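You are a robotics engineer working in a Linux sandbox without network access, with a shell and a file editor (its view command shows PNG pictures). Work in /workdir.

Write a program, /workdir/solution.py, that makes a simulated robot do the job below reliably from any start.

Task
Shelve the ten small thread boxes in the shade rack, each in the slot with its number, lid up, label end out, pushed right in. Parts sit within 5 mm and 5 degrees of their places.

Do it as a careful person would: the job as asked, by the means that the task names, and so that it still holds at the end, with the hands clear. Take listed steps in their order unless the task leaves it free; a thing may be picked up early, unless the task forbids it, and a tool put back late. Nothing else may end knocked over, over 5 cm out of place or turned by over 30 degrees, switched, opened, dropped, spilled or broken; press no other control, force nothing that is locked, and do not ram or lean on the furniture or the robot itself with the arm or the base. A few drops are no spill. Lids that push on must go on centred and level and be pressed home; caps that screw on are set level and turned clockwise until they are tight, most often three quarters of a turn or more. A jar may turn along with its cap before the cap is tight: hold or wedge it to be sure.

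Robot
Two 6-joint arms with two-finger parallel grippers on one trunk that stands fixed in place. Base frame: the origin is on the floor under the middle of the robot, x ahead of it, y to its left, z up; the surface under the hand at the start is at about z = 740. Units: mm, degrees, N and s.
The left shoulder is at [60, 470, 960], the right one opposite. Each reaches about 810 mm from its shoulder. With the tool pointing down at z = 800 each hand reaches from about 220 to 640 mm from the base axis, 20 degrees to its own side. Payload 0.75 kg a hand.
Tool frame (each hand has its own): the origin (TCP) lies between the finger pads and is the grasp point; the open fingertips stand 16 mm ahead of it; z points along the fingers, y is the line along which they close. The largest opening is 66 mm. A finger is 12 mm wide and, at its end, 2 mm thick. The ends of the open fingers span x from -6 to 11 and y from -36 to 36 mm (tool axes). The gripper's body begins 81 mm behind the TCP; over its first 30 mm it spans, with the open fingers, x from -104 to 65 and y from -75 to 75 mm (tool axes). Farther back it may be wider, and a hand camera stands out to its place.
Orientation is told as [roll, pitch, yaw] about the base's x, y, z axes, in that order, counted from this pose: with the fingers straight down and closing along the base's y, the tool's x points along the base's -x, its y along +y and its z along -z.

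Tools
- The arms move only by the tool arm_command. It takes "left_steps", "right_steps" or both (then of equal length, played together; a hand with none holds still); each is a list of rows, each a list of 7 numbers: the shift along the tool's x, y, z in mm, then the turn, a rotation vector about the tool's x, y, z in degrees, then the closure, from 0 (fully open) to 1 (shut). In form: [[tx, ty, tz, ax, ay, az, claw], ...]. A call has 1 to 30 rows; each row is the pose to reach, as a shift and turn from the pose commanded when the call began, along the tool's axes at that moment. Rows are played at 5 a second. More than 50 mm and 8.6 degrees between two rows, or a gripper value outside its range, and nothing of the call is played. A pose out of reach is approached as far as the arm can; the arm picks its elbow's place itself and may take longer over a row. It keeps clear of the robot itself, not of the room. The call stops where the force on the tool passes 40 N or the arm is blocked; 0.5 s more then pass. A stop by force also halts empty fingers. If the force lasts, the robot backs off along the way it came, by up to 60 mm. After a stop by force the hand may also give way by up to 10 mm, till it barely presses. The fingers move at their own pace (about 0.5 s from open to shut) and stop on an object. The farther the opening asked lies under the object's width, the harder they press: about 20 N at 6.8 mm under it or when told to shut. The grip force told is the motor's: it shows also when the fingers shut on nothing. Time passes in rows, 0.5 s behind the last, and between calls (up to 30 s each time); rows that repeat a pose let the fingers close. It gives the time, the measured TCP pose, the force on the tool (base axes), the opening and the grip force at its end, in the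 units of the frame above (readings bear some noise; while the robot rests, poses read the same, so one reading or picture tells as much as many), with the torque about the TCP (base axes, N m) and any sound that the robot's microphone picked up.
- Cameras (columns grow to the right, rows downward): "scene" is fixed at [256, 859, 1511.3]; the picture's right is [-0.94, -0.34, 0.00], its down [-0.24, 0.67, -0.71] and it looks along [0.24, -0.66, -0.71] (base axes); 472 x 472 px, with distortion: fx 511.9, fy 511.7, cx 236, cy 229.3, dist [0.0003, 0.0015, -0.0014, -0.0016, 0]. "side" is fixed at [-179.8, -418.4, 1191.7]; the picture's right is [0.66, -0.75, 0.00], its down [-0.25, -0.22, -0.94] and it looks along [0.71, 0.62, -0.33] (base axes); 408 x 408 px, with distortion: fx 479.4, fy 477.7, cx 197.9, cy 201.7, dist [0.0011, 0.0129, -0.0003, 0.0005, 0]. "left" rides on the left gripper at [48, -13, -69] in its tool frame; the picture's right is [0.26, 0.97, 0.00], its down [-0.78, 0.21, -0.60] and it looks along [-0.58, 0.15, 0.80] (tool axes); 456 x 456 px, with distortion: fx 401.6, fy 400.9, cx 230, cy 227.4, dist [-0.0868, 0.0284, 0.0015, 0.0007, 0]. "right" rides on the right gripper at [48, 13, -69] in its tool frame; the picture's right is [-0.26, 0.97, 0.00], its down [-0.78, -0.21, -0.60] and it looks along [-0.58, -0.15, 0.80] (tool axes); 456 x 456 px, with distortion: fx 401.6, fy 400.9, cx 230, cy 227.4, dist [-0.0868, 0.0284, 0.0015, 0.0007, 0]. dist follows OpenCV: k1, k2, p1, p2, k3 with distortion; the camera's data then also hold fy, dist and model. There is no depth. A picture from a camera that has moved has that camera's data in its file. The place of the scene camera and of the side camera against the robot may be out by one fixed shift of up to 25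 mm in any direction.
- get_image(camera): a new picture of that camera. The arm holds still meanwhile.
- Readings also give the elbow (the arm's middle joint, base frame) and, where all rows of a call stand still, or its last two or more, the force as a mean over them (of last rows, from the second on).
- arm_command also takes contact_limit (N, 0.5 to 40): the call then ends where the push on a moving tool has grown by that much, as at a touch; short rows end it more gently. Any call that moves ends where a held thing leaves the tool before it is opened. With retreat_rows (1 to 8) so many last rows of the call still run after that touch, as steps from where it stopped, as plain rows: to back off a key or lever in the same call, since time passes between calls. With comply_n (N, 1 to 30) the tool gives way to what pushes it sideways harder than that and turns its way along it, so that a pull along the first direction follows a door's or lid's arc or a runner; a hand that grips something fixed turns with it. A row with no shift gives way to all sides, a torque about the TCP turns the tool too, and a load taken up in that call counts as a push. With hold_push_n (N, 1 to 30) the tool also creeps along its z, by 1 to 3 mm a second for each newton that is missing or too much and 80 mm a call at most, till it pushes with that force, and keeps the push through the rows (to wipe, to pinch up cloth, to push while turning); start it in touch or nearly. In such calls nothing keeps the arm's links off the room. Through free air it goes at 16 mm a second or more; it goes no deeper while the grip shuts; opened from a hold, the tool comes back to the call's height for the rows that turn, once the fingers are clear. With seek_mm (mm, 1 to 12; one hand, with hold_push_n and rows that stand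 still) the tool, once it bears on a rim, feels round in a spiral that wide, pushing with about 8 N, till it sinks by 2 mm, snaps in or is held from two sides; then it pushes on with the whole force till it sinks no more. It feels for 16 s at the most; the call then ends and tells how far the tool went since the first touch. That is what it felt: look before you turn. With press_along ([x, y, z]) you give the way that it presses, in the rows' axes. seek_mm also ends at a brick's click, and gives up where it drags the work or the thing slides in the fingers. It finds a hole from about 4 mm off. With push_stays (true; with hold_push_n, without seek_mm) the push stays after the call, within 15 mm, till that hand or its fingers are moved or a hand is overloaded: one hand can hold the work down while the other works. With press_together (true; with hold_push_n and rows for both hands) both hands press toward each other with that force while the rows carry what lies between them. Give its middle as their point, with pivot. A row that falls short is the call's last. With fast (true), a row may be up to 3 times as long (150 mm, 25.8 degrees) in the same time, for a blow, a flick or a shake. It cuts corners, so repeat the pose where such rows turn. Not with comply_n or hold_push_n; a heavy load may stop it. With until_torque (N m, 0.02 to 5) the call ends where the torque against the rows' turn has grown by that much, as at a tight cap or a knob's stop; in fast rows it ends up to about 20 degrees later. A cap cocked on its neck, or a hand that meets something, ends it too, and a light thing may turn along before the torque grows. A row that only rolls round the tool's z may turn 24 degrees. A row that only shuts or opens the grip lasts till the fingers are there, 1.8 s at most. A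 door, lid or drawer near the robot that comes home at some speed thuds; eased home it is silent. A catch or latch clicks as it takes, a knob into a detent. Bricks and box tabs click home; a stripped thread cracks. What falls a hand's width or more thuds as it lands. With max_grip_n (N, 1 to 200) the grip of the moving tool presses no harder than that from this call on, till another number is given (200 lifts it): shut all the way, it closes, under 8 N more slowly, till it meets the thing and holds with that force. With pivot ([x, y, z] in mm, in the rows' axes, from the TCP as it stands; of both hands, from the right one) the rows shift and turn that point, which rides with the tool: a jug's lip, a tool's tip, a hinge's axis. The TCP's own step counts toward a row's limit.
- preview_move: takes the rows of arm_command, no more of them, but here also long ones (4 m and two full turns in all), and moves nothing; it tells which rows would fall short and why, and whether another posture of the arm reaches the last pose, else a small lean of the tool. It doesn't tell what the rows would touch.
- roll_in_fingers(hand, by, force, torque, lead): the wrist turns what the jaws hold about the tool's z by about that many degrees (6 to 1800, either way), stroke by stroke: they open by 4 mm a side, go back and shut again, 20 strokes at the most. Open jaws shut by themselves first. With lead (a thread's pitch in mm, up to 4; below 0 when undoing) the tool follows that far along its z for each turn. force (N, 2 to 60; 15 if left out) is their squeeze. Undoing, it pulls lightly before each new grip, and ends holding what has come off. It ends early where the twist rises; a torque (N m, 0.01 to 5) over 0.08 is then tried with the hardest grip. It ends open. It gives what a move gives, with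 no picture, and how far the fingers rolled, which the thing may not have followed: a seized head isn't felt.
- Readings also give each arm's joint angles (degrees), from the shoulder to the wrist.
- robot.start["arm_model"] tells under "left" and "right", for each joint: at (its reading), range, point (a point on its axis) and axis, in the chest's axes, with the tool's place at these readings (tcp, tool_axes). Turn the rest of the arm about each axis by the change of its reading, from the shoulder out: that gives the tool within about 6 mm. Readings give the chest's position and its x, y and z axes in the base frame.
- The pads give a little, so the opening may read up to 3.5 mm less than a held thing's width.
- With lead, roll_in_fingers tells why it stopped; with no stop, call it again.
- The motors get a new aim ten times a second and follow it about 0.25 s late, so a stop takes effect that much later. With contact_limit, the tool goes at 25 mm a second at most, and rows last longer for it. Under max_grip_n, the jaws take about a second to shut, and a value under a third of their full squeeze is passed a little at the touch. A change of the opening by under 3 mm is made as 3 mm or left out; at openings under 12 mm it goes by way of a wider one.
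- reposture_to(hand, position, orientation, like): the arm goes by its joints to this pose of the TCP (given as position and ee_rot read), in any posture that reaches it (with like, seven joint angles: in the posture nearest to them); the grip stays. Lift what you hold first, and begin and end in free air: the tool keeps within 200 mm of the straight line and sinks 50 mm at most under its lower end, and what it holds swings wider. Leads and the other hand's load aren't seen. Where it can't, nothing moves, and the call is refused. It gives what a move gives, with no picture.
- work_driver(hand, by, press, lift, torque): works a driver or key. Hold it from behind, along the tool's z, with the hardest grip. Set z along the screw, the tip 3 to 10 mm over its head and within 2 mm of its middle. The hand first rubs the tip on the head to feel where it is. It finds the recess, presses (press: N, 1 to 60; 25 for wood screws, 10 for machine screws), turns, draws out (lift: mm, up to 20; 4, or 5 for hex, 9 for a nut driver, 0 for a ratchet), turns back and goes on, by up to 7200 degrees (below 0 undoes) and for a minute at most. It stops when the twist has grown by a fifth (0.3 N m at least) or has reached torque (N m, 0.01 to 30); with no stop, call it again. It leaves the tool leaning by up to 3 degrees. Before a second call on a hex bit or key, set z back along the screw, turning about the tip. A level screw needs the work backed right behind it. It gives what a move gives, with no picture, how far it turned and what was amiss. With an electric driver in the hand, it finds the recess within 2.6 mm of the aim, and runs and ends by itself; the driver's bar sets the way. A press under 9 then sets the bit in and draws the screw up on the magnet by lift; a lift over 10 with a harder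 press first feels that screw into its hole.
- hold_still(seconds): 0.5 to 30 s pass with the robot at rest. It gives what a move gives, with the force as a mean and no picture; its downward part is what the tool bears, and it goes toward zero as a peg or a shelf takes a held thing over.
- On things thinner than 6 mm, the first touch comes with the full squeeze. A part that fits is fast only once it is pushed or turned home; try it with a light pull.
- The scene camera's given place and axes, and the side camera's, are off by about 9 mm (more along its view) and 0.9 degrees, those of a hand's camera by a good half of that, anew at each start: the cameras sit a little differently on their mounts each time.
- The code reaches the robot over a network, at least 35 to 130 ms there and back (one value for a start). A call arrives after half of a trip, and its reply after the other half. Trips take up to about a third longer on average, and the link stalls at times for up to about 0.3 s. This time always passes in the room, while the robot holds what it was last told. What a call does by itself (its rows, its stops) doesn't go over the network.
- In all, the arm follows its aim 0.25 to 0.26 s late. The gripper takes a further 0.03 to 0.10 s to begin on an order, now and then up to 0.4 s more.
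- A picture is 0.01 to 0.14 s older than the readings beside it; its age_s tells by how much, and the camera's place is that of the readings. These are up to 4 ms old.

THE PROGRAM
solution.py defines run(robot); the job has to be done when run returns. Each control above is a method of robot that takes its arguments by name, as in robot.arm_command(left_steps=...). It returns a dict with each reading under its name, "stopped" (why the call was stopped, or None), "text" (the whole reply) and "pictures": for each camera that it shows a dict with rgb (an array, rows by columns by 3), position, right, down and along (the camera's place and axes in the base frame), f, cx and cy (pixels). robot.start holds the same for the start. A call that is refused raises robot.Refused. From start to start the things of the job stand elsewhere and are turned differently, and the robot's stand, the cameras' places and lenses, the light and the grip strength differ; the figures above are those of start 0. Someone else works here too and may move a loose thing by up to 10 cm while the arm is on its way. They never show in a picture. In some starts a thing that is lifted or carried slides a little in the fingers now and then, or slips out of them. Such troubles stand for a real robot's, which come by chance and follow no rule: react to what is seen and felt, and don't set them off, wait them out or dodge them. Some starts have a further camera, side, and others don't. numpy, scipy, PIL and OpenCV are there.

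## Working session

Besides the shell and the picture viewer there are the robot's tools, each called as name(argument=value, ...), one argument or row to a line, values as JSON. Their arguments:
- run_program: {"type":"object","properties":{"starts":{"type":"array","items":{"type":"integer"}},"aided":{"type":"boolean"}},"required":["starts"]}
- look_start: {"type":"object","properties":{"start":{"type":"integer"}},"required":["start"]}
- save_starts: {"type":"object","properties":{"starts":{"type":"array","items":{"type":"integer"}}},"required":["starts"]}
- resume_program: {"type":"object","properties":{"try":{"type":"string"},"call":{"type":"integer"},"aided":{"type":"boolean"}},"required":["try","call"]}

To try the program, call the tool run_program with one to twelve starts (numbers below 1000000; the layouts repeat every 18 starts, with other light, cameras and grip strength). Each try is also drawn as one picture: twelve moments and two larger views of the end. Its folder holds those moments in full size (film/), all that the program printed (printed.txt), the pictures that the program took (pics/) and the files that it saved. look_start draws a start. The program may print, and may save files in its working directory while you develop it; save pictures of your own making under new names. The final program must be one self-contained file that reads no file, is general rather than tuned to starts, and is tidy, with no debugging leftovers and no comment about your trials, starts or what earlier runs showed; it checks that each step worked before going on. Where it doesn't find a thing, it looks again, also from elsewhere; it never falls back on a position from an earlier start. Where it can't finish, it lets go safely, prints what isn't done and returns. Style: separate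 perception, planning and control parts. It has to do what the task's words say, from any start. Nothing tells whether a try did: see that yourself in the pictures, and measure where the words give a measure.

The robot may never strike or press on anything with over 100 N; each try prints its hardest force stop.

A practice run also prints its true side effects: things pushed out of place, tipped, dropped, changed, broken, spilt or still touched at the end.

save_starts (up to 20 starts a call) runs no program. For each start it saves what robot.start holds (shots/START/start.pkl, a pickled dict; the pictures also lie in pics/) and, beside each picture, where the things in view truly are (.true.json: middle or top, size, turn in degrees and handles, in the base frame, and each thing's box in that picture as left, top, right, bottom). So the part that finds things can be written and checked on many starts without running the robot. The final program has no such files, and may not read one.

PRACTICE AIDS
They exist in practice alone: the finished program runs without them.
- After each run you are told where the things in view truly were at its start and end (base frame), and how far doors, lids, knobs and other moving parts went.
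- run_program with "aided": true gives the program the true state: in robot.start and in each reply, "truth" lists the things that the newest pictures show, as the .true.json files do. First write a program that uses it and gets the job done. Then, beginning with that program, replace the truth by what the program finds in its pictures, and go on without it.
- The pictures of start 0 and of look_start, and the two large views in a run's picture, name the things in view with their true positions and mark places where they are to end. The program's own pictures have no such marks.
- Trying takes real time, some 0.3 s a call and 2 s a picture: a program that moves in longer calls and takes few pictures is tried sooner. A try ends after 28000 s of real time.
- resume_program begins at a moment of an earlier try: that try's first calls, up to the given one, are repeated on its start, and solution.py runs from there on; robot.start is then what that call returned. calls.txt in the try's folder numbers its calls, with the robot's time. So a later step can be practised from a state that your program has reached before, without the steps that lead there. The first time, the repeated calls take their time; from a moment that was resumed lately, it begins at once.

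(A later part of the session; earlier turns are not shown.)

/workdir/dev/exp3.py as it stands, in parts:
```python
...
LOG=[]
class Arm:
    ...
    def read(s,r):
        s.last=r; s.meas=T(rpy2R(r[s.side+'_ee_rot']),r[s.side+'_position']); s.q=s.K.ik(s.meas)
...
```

```bash
cd /workdir; head -48 runs/005_start0/printed.txt | sed 's/  */ /g' | cut -c1-220; python3 - <<'E'
import pickle,cv2,numpy as np
L=pickle.load(open('runs/005_start0/log.pkl','rb'))
ims=[]
for e in L:
    if e['kind']=='pic':
        im=np.ascontiguousarray(e['reply']['pictures']['left']['rgb'][...,::-1]); im=cv2.resize(im,(360,360),interpolation=cv2.INTER_AREA); cv2.putText(im,e['tag'],(4,16),0,.6,(0,255,255),1); ims.append(im)
print(len(ims))
while len(ims)%4: ims.append(ims[0]*0)
rows=[np.hstack(ims[i:i+4]) for i in range(0,len(ims),4)]
cv2.imwrite('v/a.png',np.vstack(rows[:4])); cv2.imwrite('v/b.png',np.vstack(rows[4:]))
E
```

```text
go [ 300. -300. 1050.] errs [-0.2 -0.2 0.7] [-0. 0. 0.] F [8.1, 6.8, 4.9] w 65.9 0.0 t 4.1
go [350. 457. 905.] errs [0.4 0. 0.9] [ 0. -0.3 -0.2] F [11.3, -1.8, -1.6] w 65.9 0.0 t 8.0
go [339. 457. 829.] errs [0.7 0.4 0.5] [-0.1 -0.3 -0.3] F [1.5, -0.3, 6.1] w 65.9 0.1 t 9.8
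go [350. 457. 775.] errs [-0.3 -0.7 -0.1] [ 0. 0.1 -0.2] F [-7.0, 1.6, 5.4] w 65.9 0.0 t 11.8
grip 0 49.2 10.7
go [350. 457. 845.] errs [-0.7 0.3 -2. ] [-0. 0.4 0.1] F [0.2, 0.1, -10.3] w 49.2 10.0 t 15.6
TRUTH [388.0, 457.0, 834.0] -89.0 0 []
go [385. 190. 849.] errs [-0. 2.5 -2.5] [0.3 0.5 0.4] F [-7.7, 8.5, -0.2] w 48.8 11.7 t 19.3
go [395. 190. 814.] errs [ 0.7 1.6 -2.1] [ 0.5 -0.4 -1.5] [ 0.8 -0.1 -1.5] [-0.3 -0.7 -1.5] [-0.1 -0.6 -1.3] [-0.1 0.1 -0.1] F [11.0, -8.9, -5.8] w 48.8 11.7 t 24.5
TRUTH [435.0, 190.0, 802.0] -90.0 3 [[584.0, 190.0, 821.0]]
go [420. 190. 812.] errs [-8.3 -1. -2.6] [-7.9 -1. -4.4] [-6.6 -2.5 -4. ] [-6.4 -2.5 -3.7] [-6.3 -2.5 -3.4] [0.3 0.8 0.2] F [-12.1, 1.5, -4.8] w 48.8 11.7 t 29.7
TRUTH [451.0, 187.0, 800.0] -90.0 3 [[584.0, 190.0, 821.0]]
go [459. 190. 811.] errs [-12.1 -7.1 -2.3] [-0. 1.3 -0.1] F [-19.1, 2.8, 5.8] w 49.2 12.5 t 32.0
TRUTH [453.0, 183.0, 801.0] -90.0 8 [[584.0, 190.0, 821.0]]
go [484. 190. 811.] errs [-5.8 -7. 3.3] [-0.4 0.4 0.1] F [-23.2, 7.1, 7.1] w 49.2 12.1 t 34.0
TRUTH [460.0, 182.0, 816.0] -90.0 24 [[584.0, 190.0, 821.0]]
go [506. 190. 811.] errs [-1.6 -6.1 8.4] [-0.9 -0.3 -0.6] F [-25.9, 8.9, 12.4] w 49.2 11.8 t 35.9
TRUTH [486.0, 183.0, 837.0] -90.0 53 [[584.0, 190.0, 821.0]]
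grip 62 62.2 0.1
TRUTH [485.0, 185.0, 833.0] -90.0 58 [[584.0, 190.0, 821.0]]
go [459. 190. 819.] errs [ 2.2 -1.5 0.1] [-0.2 -0.7 0. ] F [13.0, -9.6, -5.1] w 62.2 0.1 t 39.1
grip 30 30.0 0.1
go [457. 190. 809.] errs [-0.5 -2.7 -1.3] [ 0.1 -2.2 0.2] [6.2 5.9 1.4] [-0.3 0.4 -0.1] [ 0.1 0.2 -0.4] F [3.3, -2.7, -6.6] w 30.0 0.1 t 46.9
go [492. 190. 809.] errs [5.1 2.3 0.9] [-0.3 -0. 0. ] F [-9.0, 6.6, 5.0] w 30.0 0.0 t 48.9
TRUTH [427.0, 176.0, 767.0] -88.0 0 [[584.0, 190.0, 821.0]]
go [516. 190. 809.] errs [4.8 3.1 1.6] [-0.3 -0.2 0.3] F [-9.5, 7.1, 4.4] w 30.0 0.1 t 50.5
TRUTH [427.0, 176.0, 767.0] -88.0 0 [[584.0, 190.0, 821.0]]
go [521. 190. 809.] errs [ 1.7 -2.6 1.4] [-0.1 -0.5 -0.3] F [-7.9, 8.0, 3.9] w 30.0 0.1 t 51.7
TRUTH [427.0, 176.0, 767.0] -88.0 0 [[584.0, 190.0, 821.0]]
go [524. 190. 809.] errs [4.9 3.4 2.3] [-0.1 -0.4 0.3] F [-8.8, 8.1, 3.5] w 30.0 0.0 t 52.9
TRUTH [427.0, 176.0, 767.0] -88.0 0 [[584.0, 190.0, 821.0]]
go [527. 190. 809.] errs [ 1.4 -2.6 1.6] [-0.1 -0.3 -0.3] F [-9.0, 7.4, 3.1] w 30.0 0.1 t 54.1
TRUTH [427.0, 176.0, 767.0] -88.0 0 [[584.0, 190.0, 821.0]]
go [457. 190. 809.] errs [ 0.5 -2.2 1.3] [-0.4 -0.1 -0.1] F [9.0, -8.1, -6.5] w 30.0 0.1 t 55.7
grip 66 65.9 0.1
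go [427. 190. 909.] errs [ 1.3 -2.1 4. ] [-0.1 -0.4 -0.2] F [0.0, 0.0, -8.5] w 65.9 0.1 t 59.1
go [355. 538. 905.] errs [-1.2 4.5 1.5] [ 0.6 -0.4 0.5] F [11.4, 3.5, -1.9] w 65.9 0.0 t 63.5
go [329. 538. 824.] errs [-0.6 3.5 0. ] [-1.2 -0.7 -0.8] [-1.6 1.3 -1.1] [-0.6 1.6 0.9] [-0. 0.8 0.7] [ 0.2 -0.2 -0.2] F [0.0, -3.1, 2.1] w 65.9 0.1 t 70.2
go [355. 538. 775.] errs [0.6 3.2 1. ] [-0.8 0.1 -1.2] [0. 0.2 0.2] F [2.7, 1.2, 4.8] w 65.9 0.0 t 74.0
grip 0 49.2 9.8
go [355. 538. 845.] errs [-0.2 2.5 0.1] [0.2 0.2 0.2] F [1.7, -1.9, -6.6] w 49.2 11.8 t 79.8
TRUTH [397.0, 541.0, 838.0] -87.0 1 []
go [410. 246. 915.] errs [-0.1 -0.2 -1.3] [0. 0.4 0. ] F [-5.5, 3.8, 0.9] w 49.2 11.4 t 84.4
go [420. 246. 880.] errs [-1.7 0.5 -1.3] [ 0.8 0.7 -0.7] [-2.5 -1. -2.1] [ 0.9 0.6 -0.2] [-0. -1.6 0.3] [-0.1 -0.2 0. ] F [1.2, 0.5, -6.3] w 49.2 11.9 t 89.8
TRUTH [463.0, 245.0, 874.0] -88.0 1 [[584.0, 190.0, 821.0]]
go [445. 246. 878.] errs [-3.8 -0. -2.2] [-0.1 1. -0.9] [ 0.2 0.5 -0.5] [ 0.1 0. -0.2] F [-5.0, 3.4, 1.9] w 49.2 11.8 t 93.1
TRUTH [488.0, 247.0, 871.0] -89.0 1 [[584.0, 190.0, 821.0]]
go [459. 246. 877.] errs [-2. -0.1 -1.7] [ 0. 0.7 -0.4] F [-9.5, 5.1, 1.2] w 49.2 11.6 t 94.5
34
```

View /workdir/v/a.png

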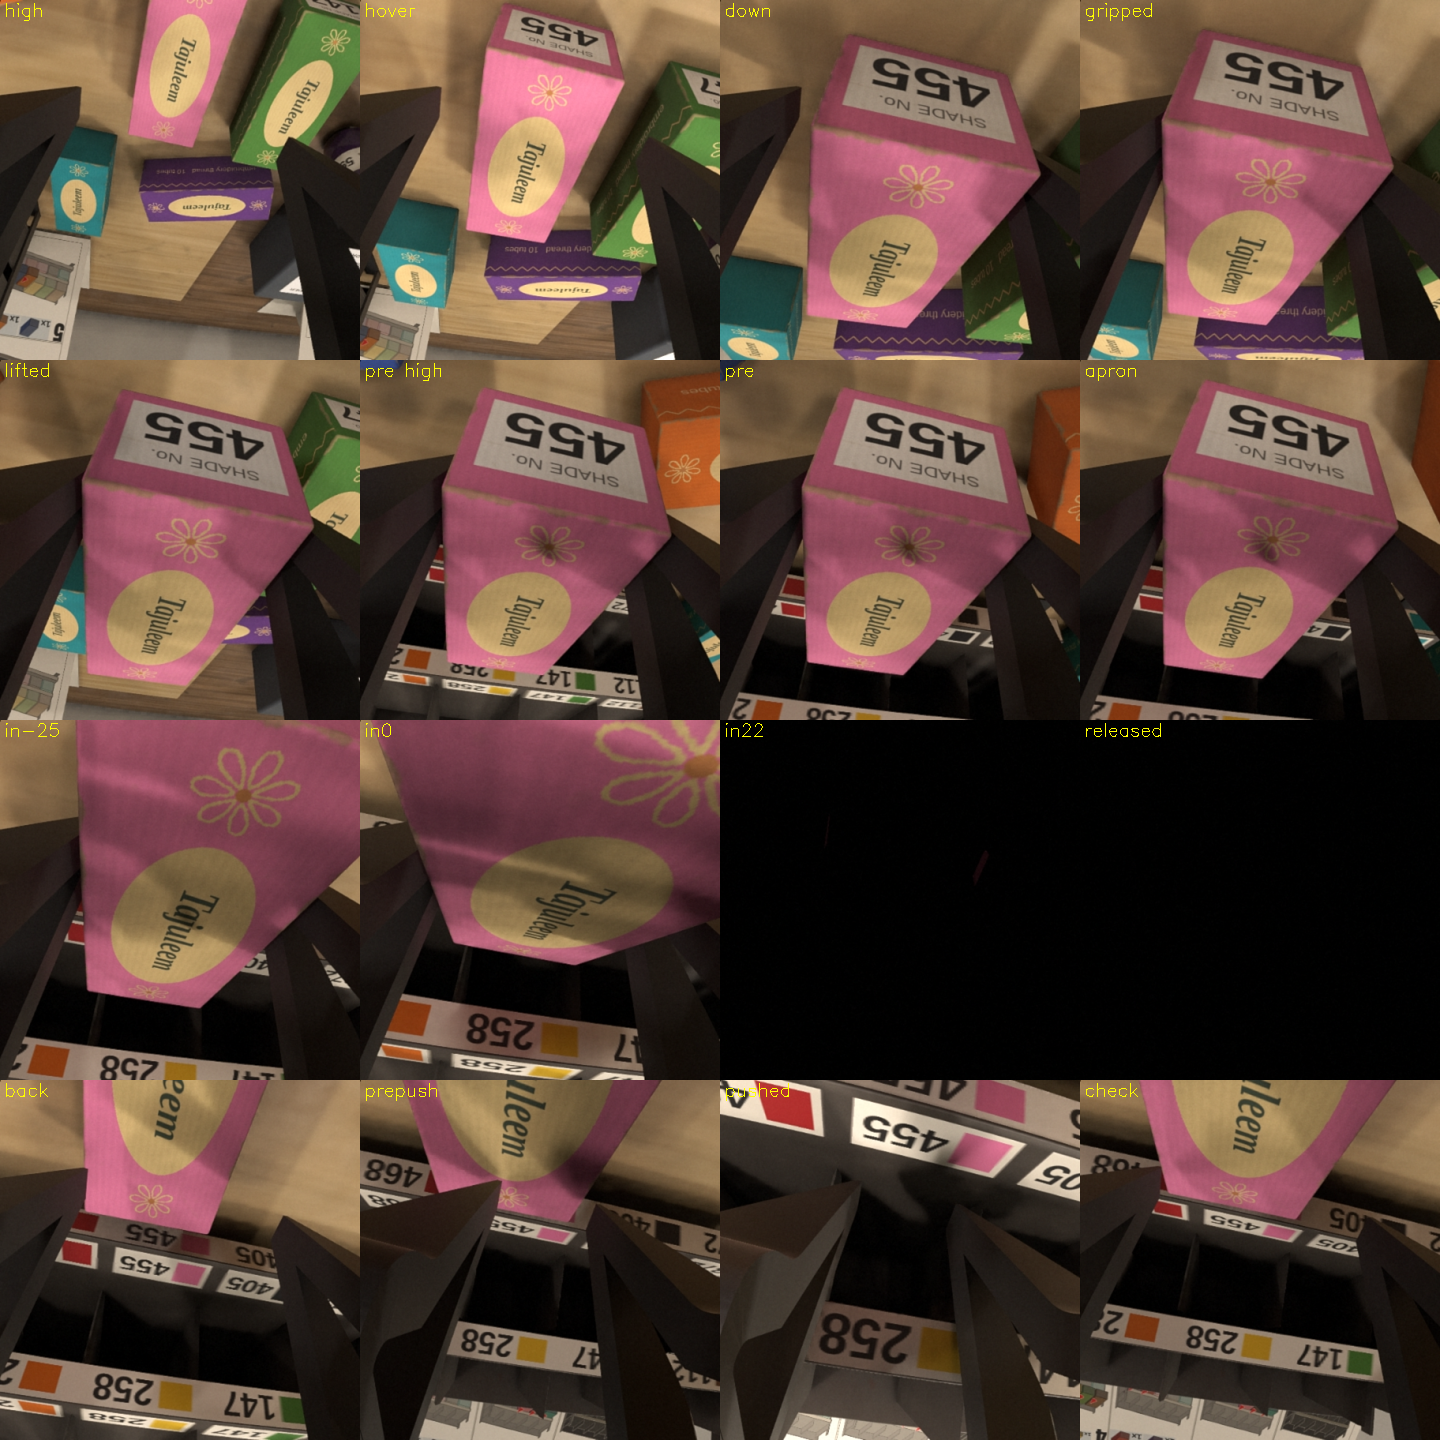

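View /workdir/v/b.png

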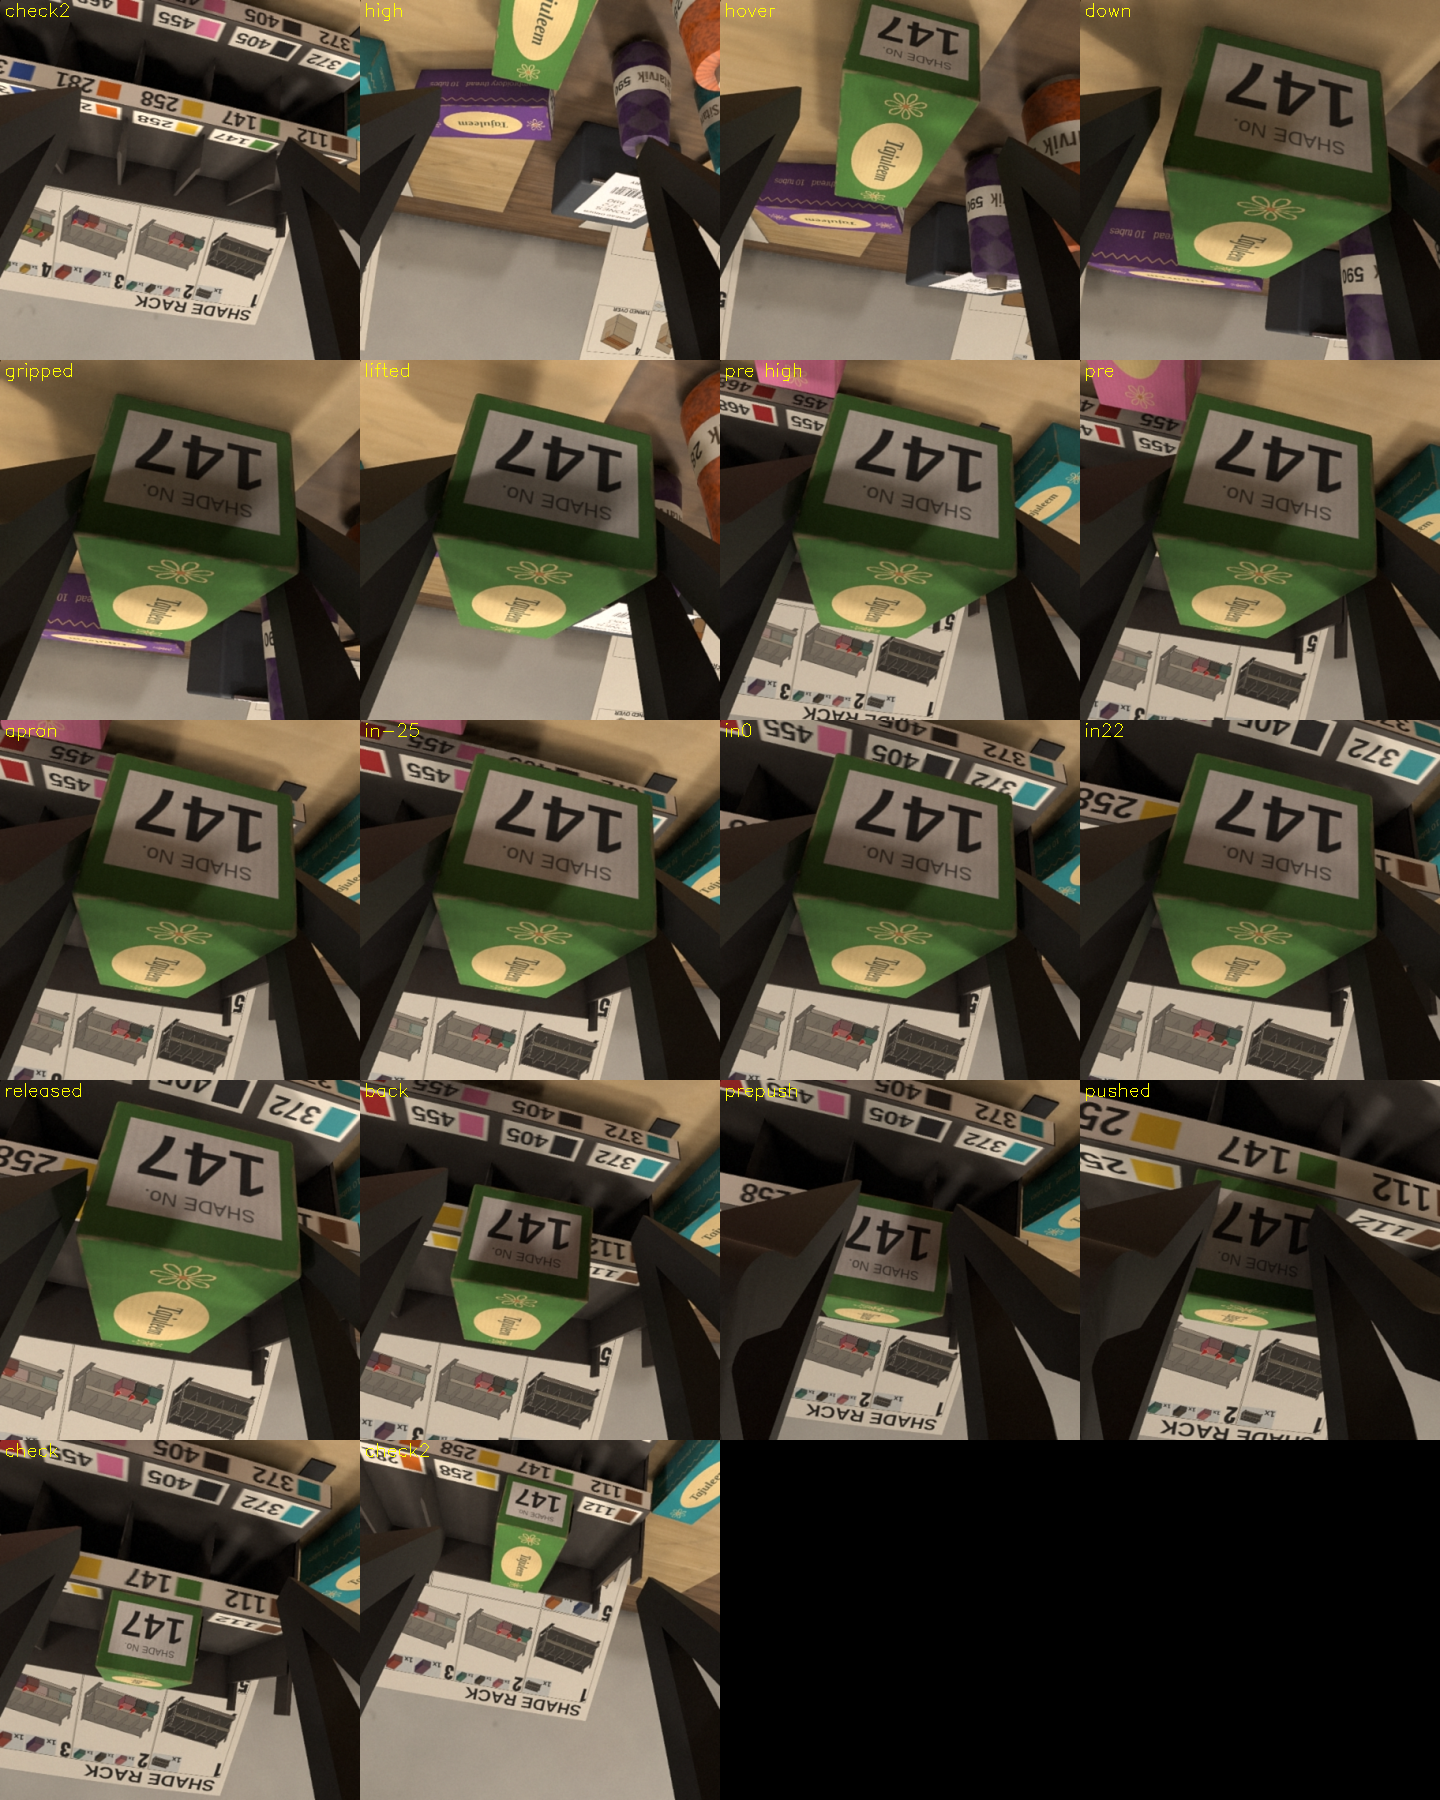

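```bash
cd /workdir; mkdir -p dev/src; python3 - <<'E'
import json,glob,pickle
seen={}
for e in pickle.load(open('runs/005_start0/log.pkl','rb'))+pickle.load(open('runs/004_start0/log.pkl','rb')):
    for t in e['reply'].get('truth',[]):
        if 'thread box' not in t['name']: seen[t['name']]=t
for k,t in seen.items(): print(k,t['centre'],t['size'],t['yaw'],t['foot_top_z'])
E
cat > dev/src/a_geometry.py <<'E'
"""Shelves ten thread boxes in the shade rack.

Parts: geometry and part models, perception, world state, planning, control and the task.
Units are mm, degrees, N and s. A pose is a 4 x 4 matrix; a twist is a shift and a rotation vector.
"""
import itertools
import math
from dataclasses import dataclass, field

import cv2
import numpy as np
from scipy.optimize import least_squares, linear_sum_assignment
from scipy.spatial.transform import Rotation

# ======================================================================================
# Geometry
# ======================================================================================

X, Y, Z = np.eye(3)
RAD = math.pi / 180


def frame(shift=(0, 0, 0), rotation=(0, 0, 0)):
    pose = np.eye(4)
    pose[:3, :3] = cv2.Rodrigues(np.asarray(rotation, float) * RAD)[0]
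    pose[:3, 3] = shift
    return pose


def nudge(vector):
    return frame(vector[:3], vector[3:])


def twist(pose):
    return np.r_[pose[:3, 3], Rotation.from_matrix(pose[:3, :3]).as_rotvec(degrees=True)]


def inverse(pose):
    result = np.eye(4)
    result[:3, :3] = pose[:3, :3].T
    result[:3, 3] = -pose[:3, :3].T @ pose[:3, 3]
    return result


def apply(pose, points):
    """Points carried by one pose, or by each of a stack of poses."""
    points = np.asarray(points, float)
    if pose.ndim == 3:
        return points @ pose[:, :3, :3].transpose(0, 2, 1) + pose[:, None, :3, 3]
    return points @ pose[:3, :3].T + pose[:3, 3]


def adjoint(pose):
    """Maps a small twist in the pose's own axes to the same motion in the outer axes."""
    rotation, (x, y, z) = pose[:3, :3], pose[:3, 3] * RAD
    lever = np.array([[0, -z, y], [z, 0, -x], [-y, x, 0]])
    return np.block([[rotation, lever @ rotation], [np.zeros((3, 3)), rotation]])


def blend(start, goal, share):
    return start @ nudge(twist(inverse(start) @ goal) * share)


def heading(pose):
    return math.degrees(math.atan2(pose[1, 0], pose[0, 0]))


def wrap(angle):
    return (angle + 180) % 360 - 180


def gap(first, second):
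    return float(np.linalg.norm(first[:3, 3] - second[:3, 3]))


def spread(*sigmas):
    return np.diag(np.square(np.array(sigmas, float)))


@dataclass
class Block:
    """An oriented cuboid."""
    pose: np.ndarray
    half: np.ndarray

    @staticmethod
    def between(pose, low, high):
        low, high = np.array(low, float), np.array(high, float)
        return Block(pose @ frame((low + high) / 2), (high - low) / 2)

    def distance(self, points):
        excess = np.abs(apply(inverse(self.pose), points.reshape(-1, 3))) - self.half
        outside = np.linalg.norm(np.maximum(excess, 0), axis=1)
        return (outside + np.minimum(excess.max(1), 0)).reshape(points.shape[:-1])

    def hides(self, eye, points):
        local = inverse(self.pose)
        eye = apply(local, eye)
        rays = apply(local, points) - eye
        rays[np.abs(rays) < 1e-9] = 1e-9
        near, far = (-self.half - eye) / rays, (self.half - eye) / rays
        enter, leave = np.minimum(near, far).max(1), np.maximum(near, far).min(1)
        return (enter < np.minimum(leave, 0.995)) & (leave > 0)


E
cat > dev/src/b_models.py <<'E'
# ======================================================================================
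# Part models
# ======================================================================================

BOARD_Z = 746.0

# Box axes: origin in the middle, x from the label end to the nose, z through the lid.
BOX_HALF = np.array([60.0, 25.0, 21.0])
OVAL_HALF = np.array([36.0, 17.0])
LABEL_Y, LABEL_Z = (-20.0, 20.0), (-15.0, 15.0)

# Rack axes: origin under the middle, x into the slots, y to the left, z up.
SLOT_PITCH = 56.0
SHELF_FRONT = (-74.0, -48.9)
SHELF_TOP = (34.4, 100.4)
LIP_HEIGHT = 17.5
SEATED_X = 11.2
SLOTS = [(tier, column) for tier in (0, 1) for column in range(5)]

# Finger corners in tool axes, y counted outward from the inner face.
FINGER_TIP_NEAR = np.array([8.0, 2.0, 16.0])
FINGER_TIP_INNER = np.array([8.0, 0.0, 16.0])
FINGER_TIP_FAR = np.array([-3.0, 0.0, 16.0])
FINGER_ROOT_NEAR = np.array([20.0, 20.0, -20.0])
FINGER_ROOT_FAR = np.array([-20.0, 3.0, -30.0])


def slot_pose(slot):
    """The seated box in rack axes."""
    tier, column = slot
    return frame((SEATED_X, (2 - column) * SLOT_PITCH, SHELF_TOP[tier] + BOX_HALF[2]))


def stroke(start, end, bright, faces, count, signed=True):
    """Samples of a straight edge: point, way to its brighter side, tangent, two face normals, sign flag."""
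    start, end = np.asarray(start, float), np.asarray(end, float)
    points = start + np.linspace(0.12, 0.88, count)[:, None] * (end - start)
    rest = np.r_[bright, (end - start) / np.linalg.norm(end - start), faces[0], faces[-1], signed]
    return np.hstack([points, np.tile(rest, (count, 1))])


def panel(origin, first, first_span, second, second_span, face, bright_inside, count):
    """The four edges of a printed rectangle."""
    sign, edges = (1 if bright_inside else -1), []
    for u, u_span, v, v_span in ((first, first_span, second, second_span), (second, second_span, first, first_span)):
        for level, inward in zip(v_span, (v, -v)):
            base = origin + level * v
            edges.append(stroke(base + u_span[0] * u, base + u_span[1] * u, sign * inward, [face], count))
    return np.vstack(edges)


def slot_origin(slot):
    tier, column = slot
    return np.array([SHELF_FRONT[tier], (2 - column) * SLOT_PITCH, SHELF_TOP[tier]])


def slot_edges(slot):
    """The printed labels on top and in front of a slot."""
    origin = slot_origin(slot)
    edges = [panel(origin, X, (3.15, 23.35), Y, (-24, 24), Z, True, 6),
             panel(origin, X, (5.6, 20.9), Y, (7, 20.95), Z, False, 3),
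             panel(origin, Z, (-14.5, -3.5), Y, (7, 20.95), -X, False, 4),
             stroke(origin - 33 * Y - Z, origin + 33 * Y - Z, -Z, [-X], 6)]
    if slot[0] == 1:
        edges.append(stroke(origin - 33 * Y - 17.25 * Z, origin + 33 * Y - 17.25 * Z, Z, [-X], 6))
    return np.vstack(edges)


def oval_edges(count=56):
    angle = np.arange(count) * 2 * math.pi / count
    cos, sin, zero = np.cos(angle), np.sin(angle), np.zeros(count)
    tangent = np.c_[-OVAL_HALF[0] * sin, OVAL_HALF[1] * cos, zero]
    tangent /= np.linalg.norm(tangent, axis=1)[:, None]
    points = np.c_[OVAL_HALF[0] * cos, OVAL_HALF[1] * sin, zero + BOX_HALF[2]]
    return np.c_[points, np.cross(Z, tangent), tangent, np.tile(np.r_[Z, Z, 1], (count, 1))]


def outline_edges():
    edges = []
    for along, u, v in ((X, Y, Z), (Y, Z, X), (Z, X, Y)):
        for s, t in itertools.product((-1, 1), repeat=2):
            middle, reach = (s * u + t * v) * BOX_HALF, along * BOX_HALF
            count = 14 if along is X else 7
            edges.append(stroke(middle - reach, middle + reach, s * u + t * v, [s * u, t * v], count, signed=False))
    return np.vstack(edges)


def finger_corners(opening, side):
    corners = np.array([FINGER_ROOT_NEAR, FINGER_TIP_NEAR, FINGER_TIP_INNER, FINGER_TIP_FAR, FINGER_ROOT_FAR])
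    return (corners + Y * opening / 2) * (1, side, 1)


def finger_edges(opening):
    """The fingers' outline as the hand's camera sees it."""
    edges = []
    for side in (-1, 1):
        root_near, tip_near, tip_inner, tip_far, root_far = finger_corners(opening, side)
        edges += [stroke(tip_near, root_near, X + side * Y, [np.zeros(3)], 20),
                  stroke(tip_inner, tip_far, Z - side * Y, [np.zeros(3)], 8),
                  stroke(tip_far, root_far, -X - side * Y, [np.zeros(3)], 20)]
    return np.vstack(edges)


RACK_EDGES = np.vstack([slot_edges(slot) for slot in SLOTS])
RACK_EDGE_SLOT = np.concatenate([[index] * len(slot_edges(slot)) for index, slot in enumerate(SLOTS)])
OVAL_EDGES = oval_edges()
LABEL_EDGES = panel(-BOX_HALF[0] * X, Y, LABEL_Y, Z, LABEL_Z, -X, True, 10)
OUTLINE_EDGES = outline_edges()


E
cat > dev/src/c_vision.py <<'E'
# ======================================================================================
# Perception: pictures in, poses in the camera's axes out
# ======================================================================================

CREAM = np.array([1.0, 0.88, 0.66], np.float32)


def sample(image, pixels):
    flat = np.asarray(pixels, np.float32).reshape(-1, 2)
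    if not len(flat):
        return np.zeros(np.shape(pixels)[:-1] + image.shape[2:], np.float32)
    grid = np.resize(flat, (-(-len(flat) // 256), 256, 2))
    values = cv2.remap(image, grid, None, cv2.INTER_LINEAR, borderMode=cv2.BORDER_REPLICATE)
    return values.reshape((-1,) + image.shape[2:])[:len(flat)].reshape(np.shape(pixels)[:-1] + image.shape[2:])


class View:
    """One picture with its lens, and what stands in the way of its sight."""

    def __init__(self, picture):
        self.rgb = np.asarray(picture["rgb"], np.float32)
        self.pale = (self.rgb / CREAM).min(2)
        self.focal = np.array([picture["f"], picture.get("fy", picture["f"])], float)
        self.centre = np.array([picture["cx"], picture["cy"]], float)
        self.lens = np.asarray(picture.get("dist", np.zeros(5)), float)
        self.told = frame(picture["position"])
        axes = np.array([picture["right"], picture["down"], picture["along"]]).T
        self.told[:3, :3] = Rotation.from_matrix(axes).as_matrix()
        self.free = np.zeros(self.pale.shape, np.float32)
        self.free[3:-3, 3:-3] = 1

    def pixels(self, points):
        depth = np.maximum(points[..., 2], 1.0)
        x, y = (np.clip(points[..., axis] / depth, -1.6, 1.6) for axis in (0, 1))
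        k1, k2, p1, p2, k3 = self.lens
        r2 = x * x + y * y
        radial = 1 + r2 * (k1 + r2 * (k2 + r2 * k3))
        bent = (x * radial + 2 * p1 * x * y + p2 * (r2 + 2 * x * x),
                y * radial + 2 * p2 * x * y + p1 * (r2 + 2 * y * y))
        return np.stack(bent, -1) * self.focal + self.centre

    def rays(self, pixels):
        matrix = np.array([[self.focal[0], 0, self.centre[0]], [0, self.focal[1], self.centre[1]], [0, 0, 1]])
        flat = cv2.undistortPoints(np.asarray(pixels, float).reshape(-1, 1, 2), matrix, self.lens)[:, 0]
        return np.c_[flat, np.ones(len(flat))]

    def mask_fingers(self, tool, opening):
        for side in (-1, 1):
            root_near, tip_near, tip_inner, tip_far, root_far = finger_corners(opening, side)
            ends = [tip_near + (root_near - tip_near) * 1.6, tip_far + (root_far - tip_far) * 1.4]
            behind = ends[1] + (25, side * 25, 0)
            outline = self.pixels(apply(tool, [ends[0], tip_near, tip_inner, tip_far, ends[1], behind]))
            hull = cv2.convexHull(np.round(outline).astype(np.int32))
            cv2.fillConvexPoly(self.free, hull, 0)
            cv2.polylines(self.free, [hull], True, 0, 7)

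    def shows(self, points, blocks=()):
        """Which points, in the camera's axes, are in plain sight."""
        seen = (points[:, 2] > 15) & (sample(self.free, self.pixels(points)) > 0.99)
        for block in blocks:
            seen &= ~block.hides(np.zeros(3), points)
        return seen

    def colour(self, points, blocks=()):
        """The median colour of the visible points, or None if too few show."""
        points = points[self.shows(points, blocks)]
        return np.median(sample(self.rgb, self.pixels(points)), axis=0) if len(points) >= 4 else None


@dataclass
class Fit:
    pose: np.ndarray
    information: np.ndarray
    expected: np.ndarray
    found: np.ndarray

    def share(self, part=slice(None), least=1):
        """How many of the edge samples that should show were found."""
        return self.found[part].sum() / max(self.expected[part].sum(), least)


def project_edges(view, pose, edges, blocks):
    """Pixels, normals toward the brighter side and visibility of edge samples."""
    points = apply(pose, edges[:, :3])
    pixels = view.pixels(points)
    tangent = view.pixels(apply(pose, edges[:, :3] + 0.2 * edges[:, 6:9])) - pixels
    bright = view.pixels(apply(pose, edges[:, :3] + 0.2 * edges[:, 3:6])) - pixels
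    normals = np.c_[-tangent[:, 1], tangent[:, 0]] / (np.linalg.norm(tangent, axis=1)[:, None] + 1e-9)
    normals[(normals * bright).sum(1) < 0] *= -1
    sight = inverse(pose)[:3, 3] - edges[:, :3]
    sight /= np.linalg.norm(sight, axis=1)[:, None]
    facing = np.maximum((sight * edges[:, 9:12]).sum(1), (sight * edges[:, 12:15]).sum(1)) > 0.13
    return pixels, normals, (facing | ~edges[:, 9:12].any(1)) & view.shows(points, blocks)


def search_edges(view, pixels, normals, signed, radius):
    """The offset of the best edge along each normal, and whether there is one."""
    steps = np.arange(-radius - 1.5, radius + 1.6, 0.5)
    line = pixels[:, None] + steps[None, :, None] * normals[:, None]
    across = np.c_[-normals[:, 1], normals[:, 0]][:, None]
    colours = sum(sample(view.rgb, line + k * across) for k in (-1, 0, 1)) / 3
    pale = (colours / CREAM).min(2)
    rise = np.where(signed[:, None], pale[:, 4:] - pale[:, :-4], np.abs(colours[:, 4:] - colours[:, :-4]).max(2))
    steps, rows = steps[2:-2], np.arange(len(pixels))
    best = 1 + np.argmax(rise[:, 1:-1] * (1 - 0.5 * (steps[1:-1] / radius) ** 2), axis=1)
    before, peak, after = rise[rows, best - 1], rise[rows, best], rise[rows, best + 1]
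    clear = (peak >= np.maximum(before, after)) & (peak > 3.5 + 0.08 * pale[rows, best + 2])
    return steps[best] + 0.25 * (before - after) / np.minimum(before - 2 * peak + after, -1e-6), clear


def align(view, pose, edges, prior, covariance, radii, blocks=()):
    """Pulls a model's edges onto the picture's, held near the prior pose by its covariance."""
    stiffness, signed = np.linalg.inv(covariance), edges[:, 15] > 0
    information, found, expected = np.zeros((6, 6)), np.zeros(len(edges), bool), np.zeros(len(edges), bool)
    for radius in radii:
        pixels, normals, expected = project_edges(view, pose, edges, blocks)
        offsets, clear = search_edges(view, pixels[expected], normals[expected], signed[expected], radius)
        used = np.flatnonzero(expected)[clear]
        found = np.zeros(len(edges), bool)
        if len(used) < 6:
            return Fit(pose, np.zeros((6, 6)), expected, found)
        model, normals = edges[used, :3], normals[used]
        targets = pixels[used] + offsets[clear, None] * normals
        for step in range(4):
            points = apply(pose, model)
            misses = ((targets - view.pixels(points)) * normals).sum(1)
            slope = normals * view.focal / points[:, 2:]
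            slope = np.c_[slope, -(slope * points[:, :2]).sum(1) / points[:, 2]] @ pose[:3, :3]
            jacobian = np.c_[slope, np.cross(model, slope) * RAD]
            noise = np.where(signed[used], 0.7, 0.9 + 0.4 * view.focal[0] / points[:, 2])
            scale = np.maximum(noise, radius / (2 + 1.5 * step))
            weights = 1 / (noise * (1 + (misses / scale) ** 2)) ** 2
            information = jacobian.T @ (jacobian * weights[:, None])
            pull = jacobian.T @ (weights * misses) + stiffness @ twist(inverse(pose) @ prior)
            pose = pose @ nudge(np.linalg.solve(information + stiffness, pull))
        found[used[np.abs(misses) < 1.6 * noise]] = True
    return Fit(pose, information, expected, found)


def slide_onto_edges(view, pose, edges, reach, rolls=(0,), blocks=()):
    """Turns the line of sight, by up to reach pixels, to where the model meets the most edges."""
    smooth = cv2.GaussianBlur(view.pale, (0, 0), 1.5)
    gradient = np.dstack([cv2.Sobel(smooth, -1, 1, 0), cv2.Sobel(smooth, -1, 0, 1)]) / 8
    gradient /= np.linalg.norm(gradient, axis=2, keepdims=True) + 3
    gradient = np.pad(gradient, ((reach, reach), (reach, reach), (0, 0)))
    best_score, best_pose, size = 0.0, pose, 2 * reach + 1
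    for roll in rolls:
        rolled = frame(rotation=(0, 0, roll)) @ pose
        pixels, normals, seen = project_edges(view, rolled, edges, blocks)
        scores = np.zeros((size, size), np.float32)
        for (column, row), normal in zip(np.round(pixels[seen]).astype(int), normals[seen].astype(np.float32)):
            scores += gradient[row:row + size, column:column + size] @ normal
        row, column = np.unravel_index(scores.argmax(), scores.shape)
        if scores[row, column] > best_score:
            middle = pixels[seen].mean(0)
            old, new = view.rays([middle, middle + (column - reach, row - reach)])
            axis = np.cross(old / np.linalg.norm(old), new / np.linalg.norm(new))
            best_score, best_pose = scores[row, column], frame(rotation=axis / RAD) @ rolled
    return best_pose


def camera_spread(pose, shift, turn):
    """The covariance, in a thing's axes, that comes of not knowing where the camera is."""
    mapping = adjoint(inverse(pose))
    return mapping @ spread(*[shift] * 3, *[turn] * 3) @ mapping.T


def fit_fingers(view, tool, opening):
    """The tool's pose as the camera sees it."""
    edges = finger_edges(opening)
    pose = slide_onto_edges(view, tool, edges, 55, (-3, 0, 3))
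    return align(view, pose, edges, tool, camera_spread(tool, 4.0, 0.4), (16, 10, 6, 3, 2, 2))


E
cat > dev/lib.py <<'E'
import glob,os,pickle,json,sys
_d=os.path.dirname(os.path.abspath(__file__))
for _f in sorted(glob.glob(_d+'/src/*.py')): exec(compile(open(_f).read(),_f,'exec'))
np.set_printoptions(suppress=True,linewidth=200,precision=2)
R0=np.diag([-1.,1,-1])
def toolpose(r,side):
    M=frame(r[side+'_position']); M[:3,:3]=Rotation.from_euler('xyz',r[side+'_ee_rot'],degrees=True).as_matrix()@R0; return M
def canvas(v,s=1.5,g=.65):
    return cv2.resize((255*(v.rgb[...,::-1]/255)**g).astype(np.uint8),None,fx=s,fy=s,interpolation=cv2.INTER_CUBIC)
def draw(im,v,fit,E):
    s=im.shape[0]/v.rgb.shape[0]; uv=v.pixels(apply(fit.pose,E[:,:3]))
    for p,e,f in zip(uv,fit.expected,fit.found):
        if e: cv2.circle(im,tuple(np.round(((p+.5)*s-.5)*8).astype(int).tolist()),10,(0,255,0) if f else (0,0,255),-1,cv2.LINE_AA,3)
    return im
def mont(ims,nc,out):
    ims=list(ims)
    while len(ims)%nc: ims.append(ims[0]*0)
    cv2.imwrite(out,np.vstack([np.hstack(ims[i:i+nc]) for i in range(0,len(ims),nc)]))
def nominal_mount(side):
    s=1 if side=='left' else -1
    d=pickle.load(open('/workdir/shots/0/start.pkl','rb')); M=inverse(toolpose(d,side))@View(d['pictures'][side]).told; M[:3,3]=[48,-13*s,-69]; return M
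E
cat > dev/fing.py <<'E'
import sys; sys.path.insert(0,'dev')
import lib; from lib import *
# initial finger model from hand-picked points in start 0
mt=nominal_mount('left'); LOG=pickle.load(open('runs/003_start0/log.pkl','rb')); v=View(LOG[0]['reply']['pictures']['left'])
for s in range(0,18,3):
    d=pickle.load(open(f'shots/{s}/start.pkl','rb')); print(twist(inverse(toolpose(d,'left'))@View(d['pictures']['left']).told),twist(inverse(toolpose(d,'right'))@View(d['pictures']['right']).told))
z=lambda *p:np.array(p)/2.5-.5
def f(x):
    A,Ai,B,D,C=np.array([x[0],2,16]),np.array([x[0],0,16]),np.array([x[1],0,16]),np.array([x[2],x[3],-20]),np.array([x[4],x[5],-30]); tool=inverse(mt@frame(x[6:9])); o=[]
    for s,a,ai,b,e1,e3 in ((-1,z(247,275),z(257,279),z(251,371),z(0,300),z(0,875)),(1,z(925,436),z(915,435),z(875,512),z(1140,570),z(995,1140))):
        P=lambda p:apply(tool,(p+Y*33)*(1,s,1))
        o+=[*(v.pixels(P(A))-a),*(v.pixels(P(Ai))-ai),*(v.pixels(P(B))-b)]
        for p,q,e in ((A,D,e1),(B,C,e3)):
            n=np.cross(P(p),P(q)); o.append(400*n@v.rays([e])[0]/np.linalg.norm(n))
    return np.r_[o,.2*(x[0]+x[1]-5)]
s=least_squares(f,[8,-3,20,20,-20,3,0,0,0]); print(s.x,s.fun)
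E
python3 dev/fing.py
```

```text
shade rack [584.0, 190.0, 821.0] [289.0, 148.0, 150.0] -90.0 [746.0, 896.0]
shade rack board [585.0, 190.0, 743.0] [770.0, 600.0, 6.0] -90.0 [740.0, 746.0]
new drive wheel [535.0, -430.0, 768.0] [44.0, 44.0, 14.0] 0.0 [761.0, 775.0]
peg block [535.0, -430.0, 753.0] [70.0, 70.0, 26.0] -90.0 [740.0, 766.0]
knurled nut [555.0, -550.0, 825.0] [26.0, 25.0, 18.0] -90.0 [816.0, 834.0]
cracked drive wheel [555.0, -550.0, 809.0] [44.0, 44.0, 14.0] 0.0 [802.0, 816.0]
orange banded cone [365.0, 627.0, 787.0] [46.0, 44.0, 95.0] 70.0 [740.0, 835.0]
purple banded cone [443.0, 627.0, 787.0] [46.0, 44.0, 95.0] -150.0 [740.0, 835.0]
pink banded cone [365.0, 705.0, 787.0] [46.0, 44.0, 95.0] 0.0 [740.0, 835.0]
teal banded cone [443.0, 705.0, 787.0] [46.0, 44.0, 95.0] 140.0 [740.0, 835.0]
order label [565.0, 675.0, 815.0] [76.0, 114.0, 0.0] -90.0 [814.0, 816.0]
label feeder [591.0, 675.0, 777.0] [120.0, 118.0, 75.0] -90.0 [740.0, 815.0]
leaflet [784.0, 190.0, 879.0] [420.0, 193.0, 265.0] -90.0 [746.0, 1011.0]
[ 47.98 -13.28 -69.1  -31.19 -24.07  72.41] [ 48.88  13.86 -69.03 -25.74 -33.36 100.75]
[ 47.6  -12.02 -69.17 -31.16 -24.01  72.31] [ 47.16  11.36 -69.   -25.72 -33.36 100.63]
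[ 47.86 -11.86 -69.3  -31.22 -23.96  72.36] [ 46.42  11.5  -69.22 -25.72 -33.38 100.79]
[ 47.26 -13.08 -69.19 -31.12 -24.01  72.45] [ 49.78  12.39 -68.97 -25.66 -33.41 100.79]
[ 47.06 -12.24 -69.23 -31.25 -23.95  72.39] [ 48.76  10.88 -68.96 -25.73 -33.33 100.81]
[ 47.36 -12.48 -69.18 -31.24 -24.04  72.4 ] [ 48.7   11.18 -69.1  -25.76 -33.4  100.8 ]
[  7.38  -2.38  10.68  27.37 -17.21   3.71  -0.34   3.9   -3.51] [-2.48 -1.07  2.06 -0.7   1.15 -0.55  0.   -0.    1.65  1.87 -1.33  0.47 -1.16  0.18 -0.   -0.   -0.  ]
```

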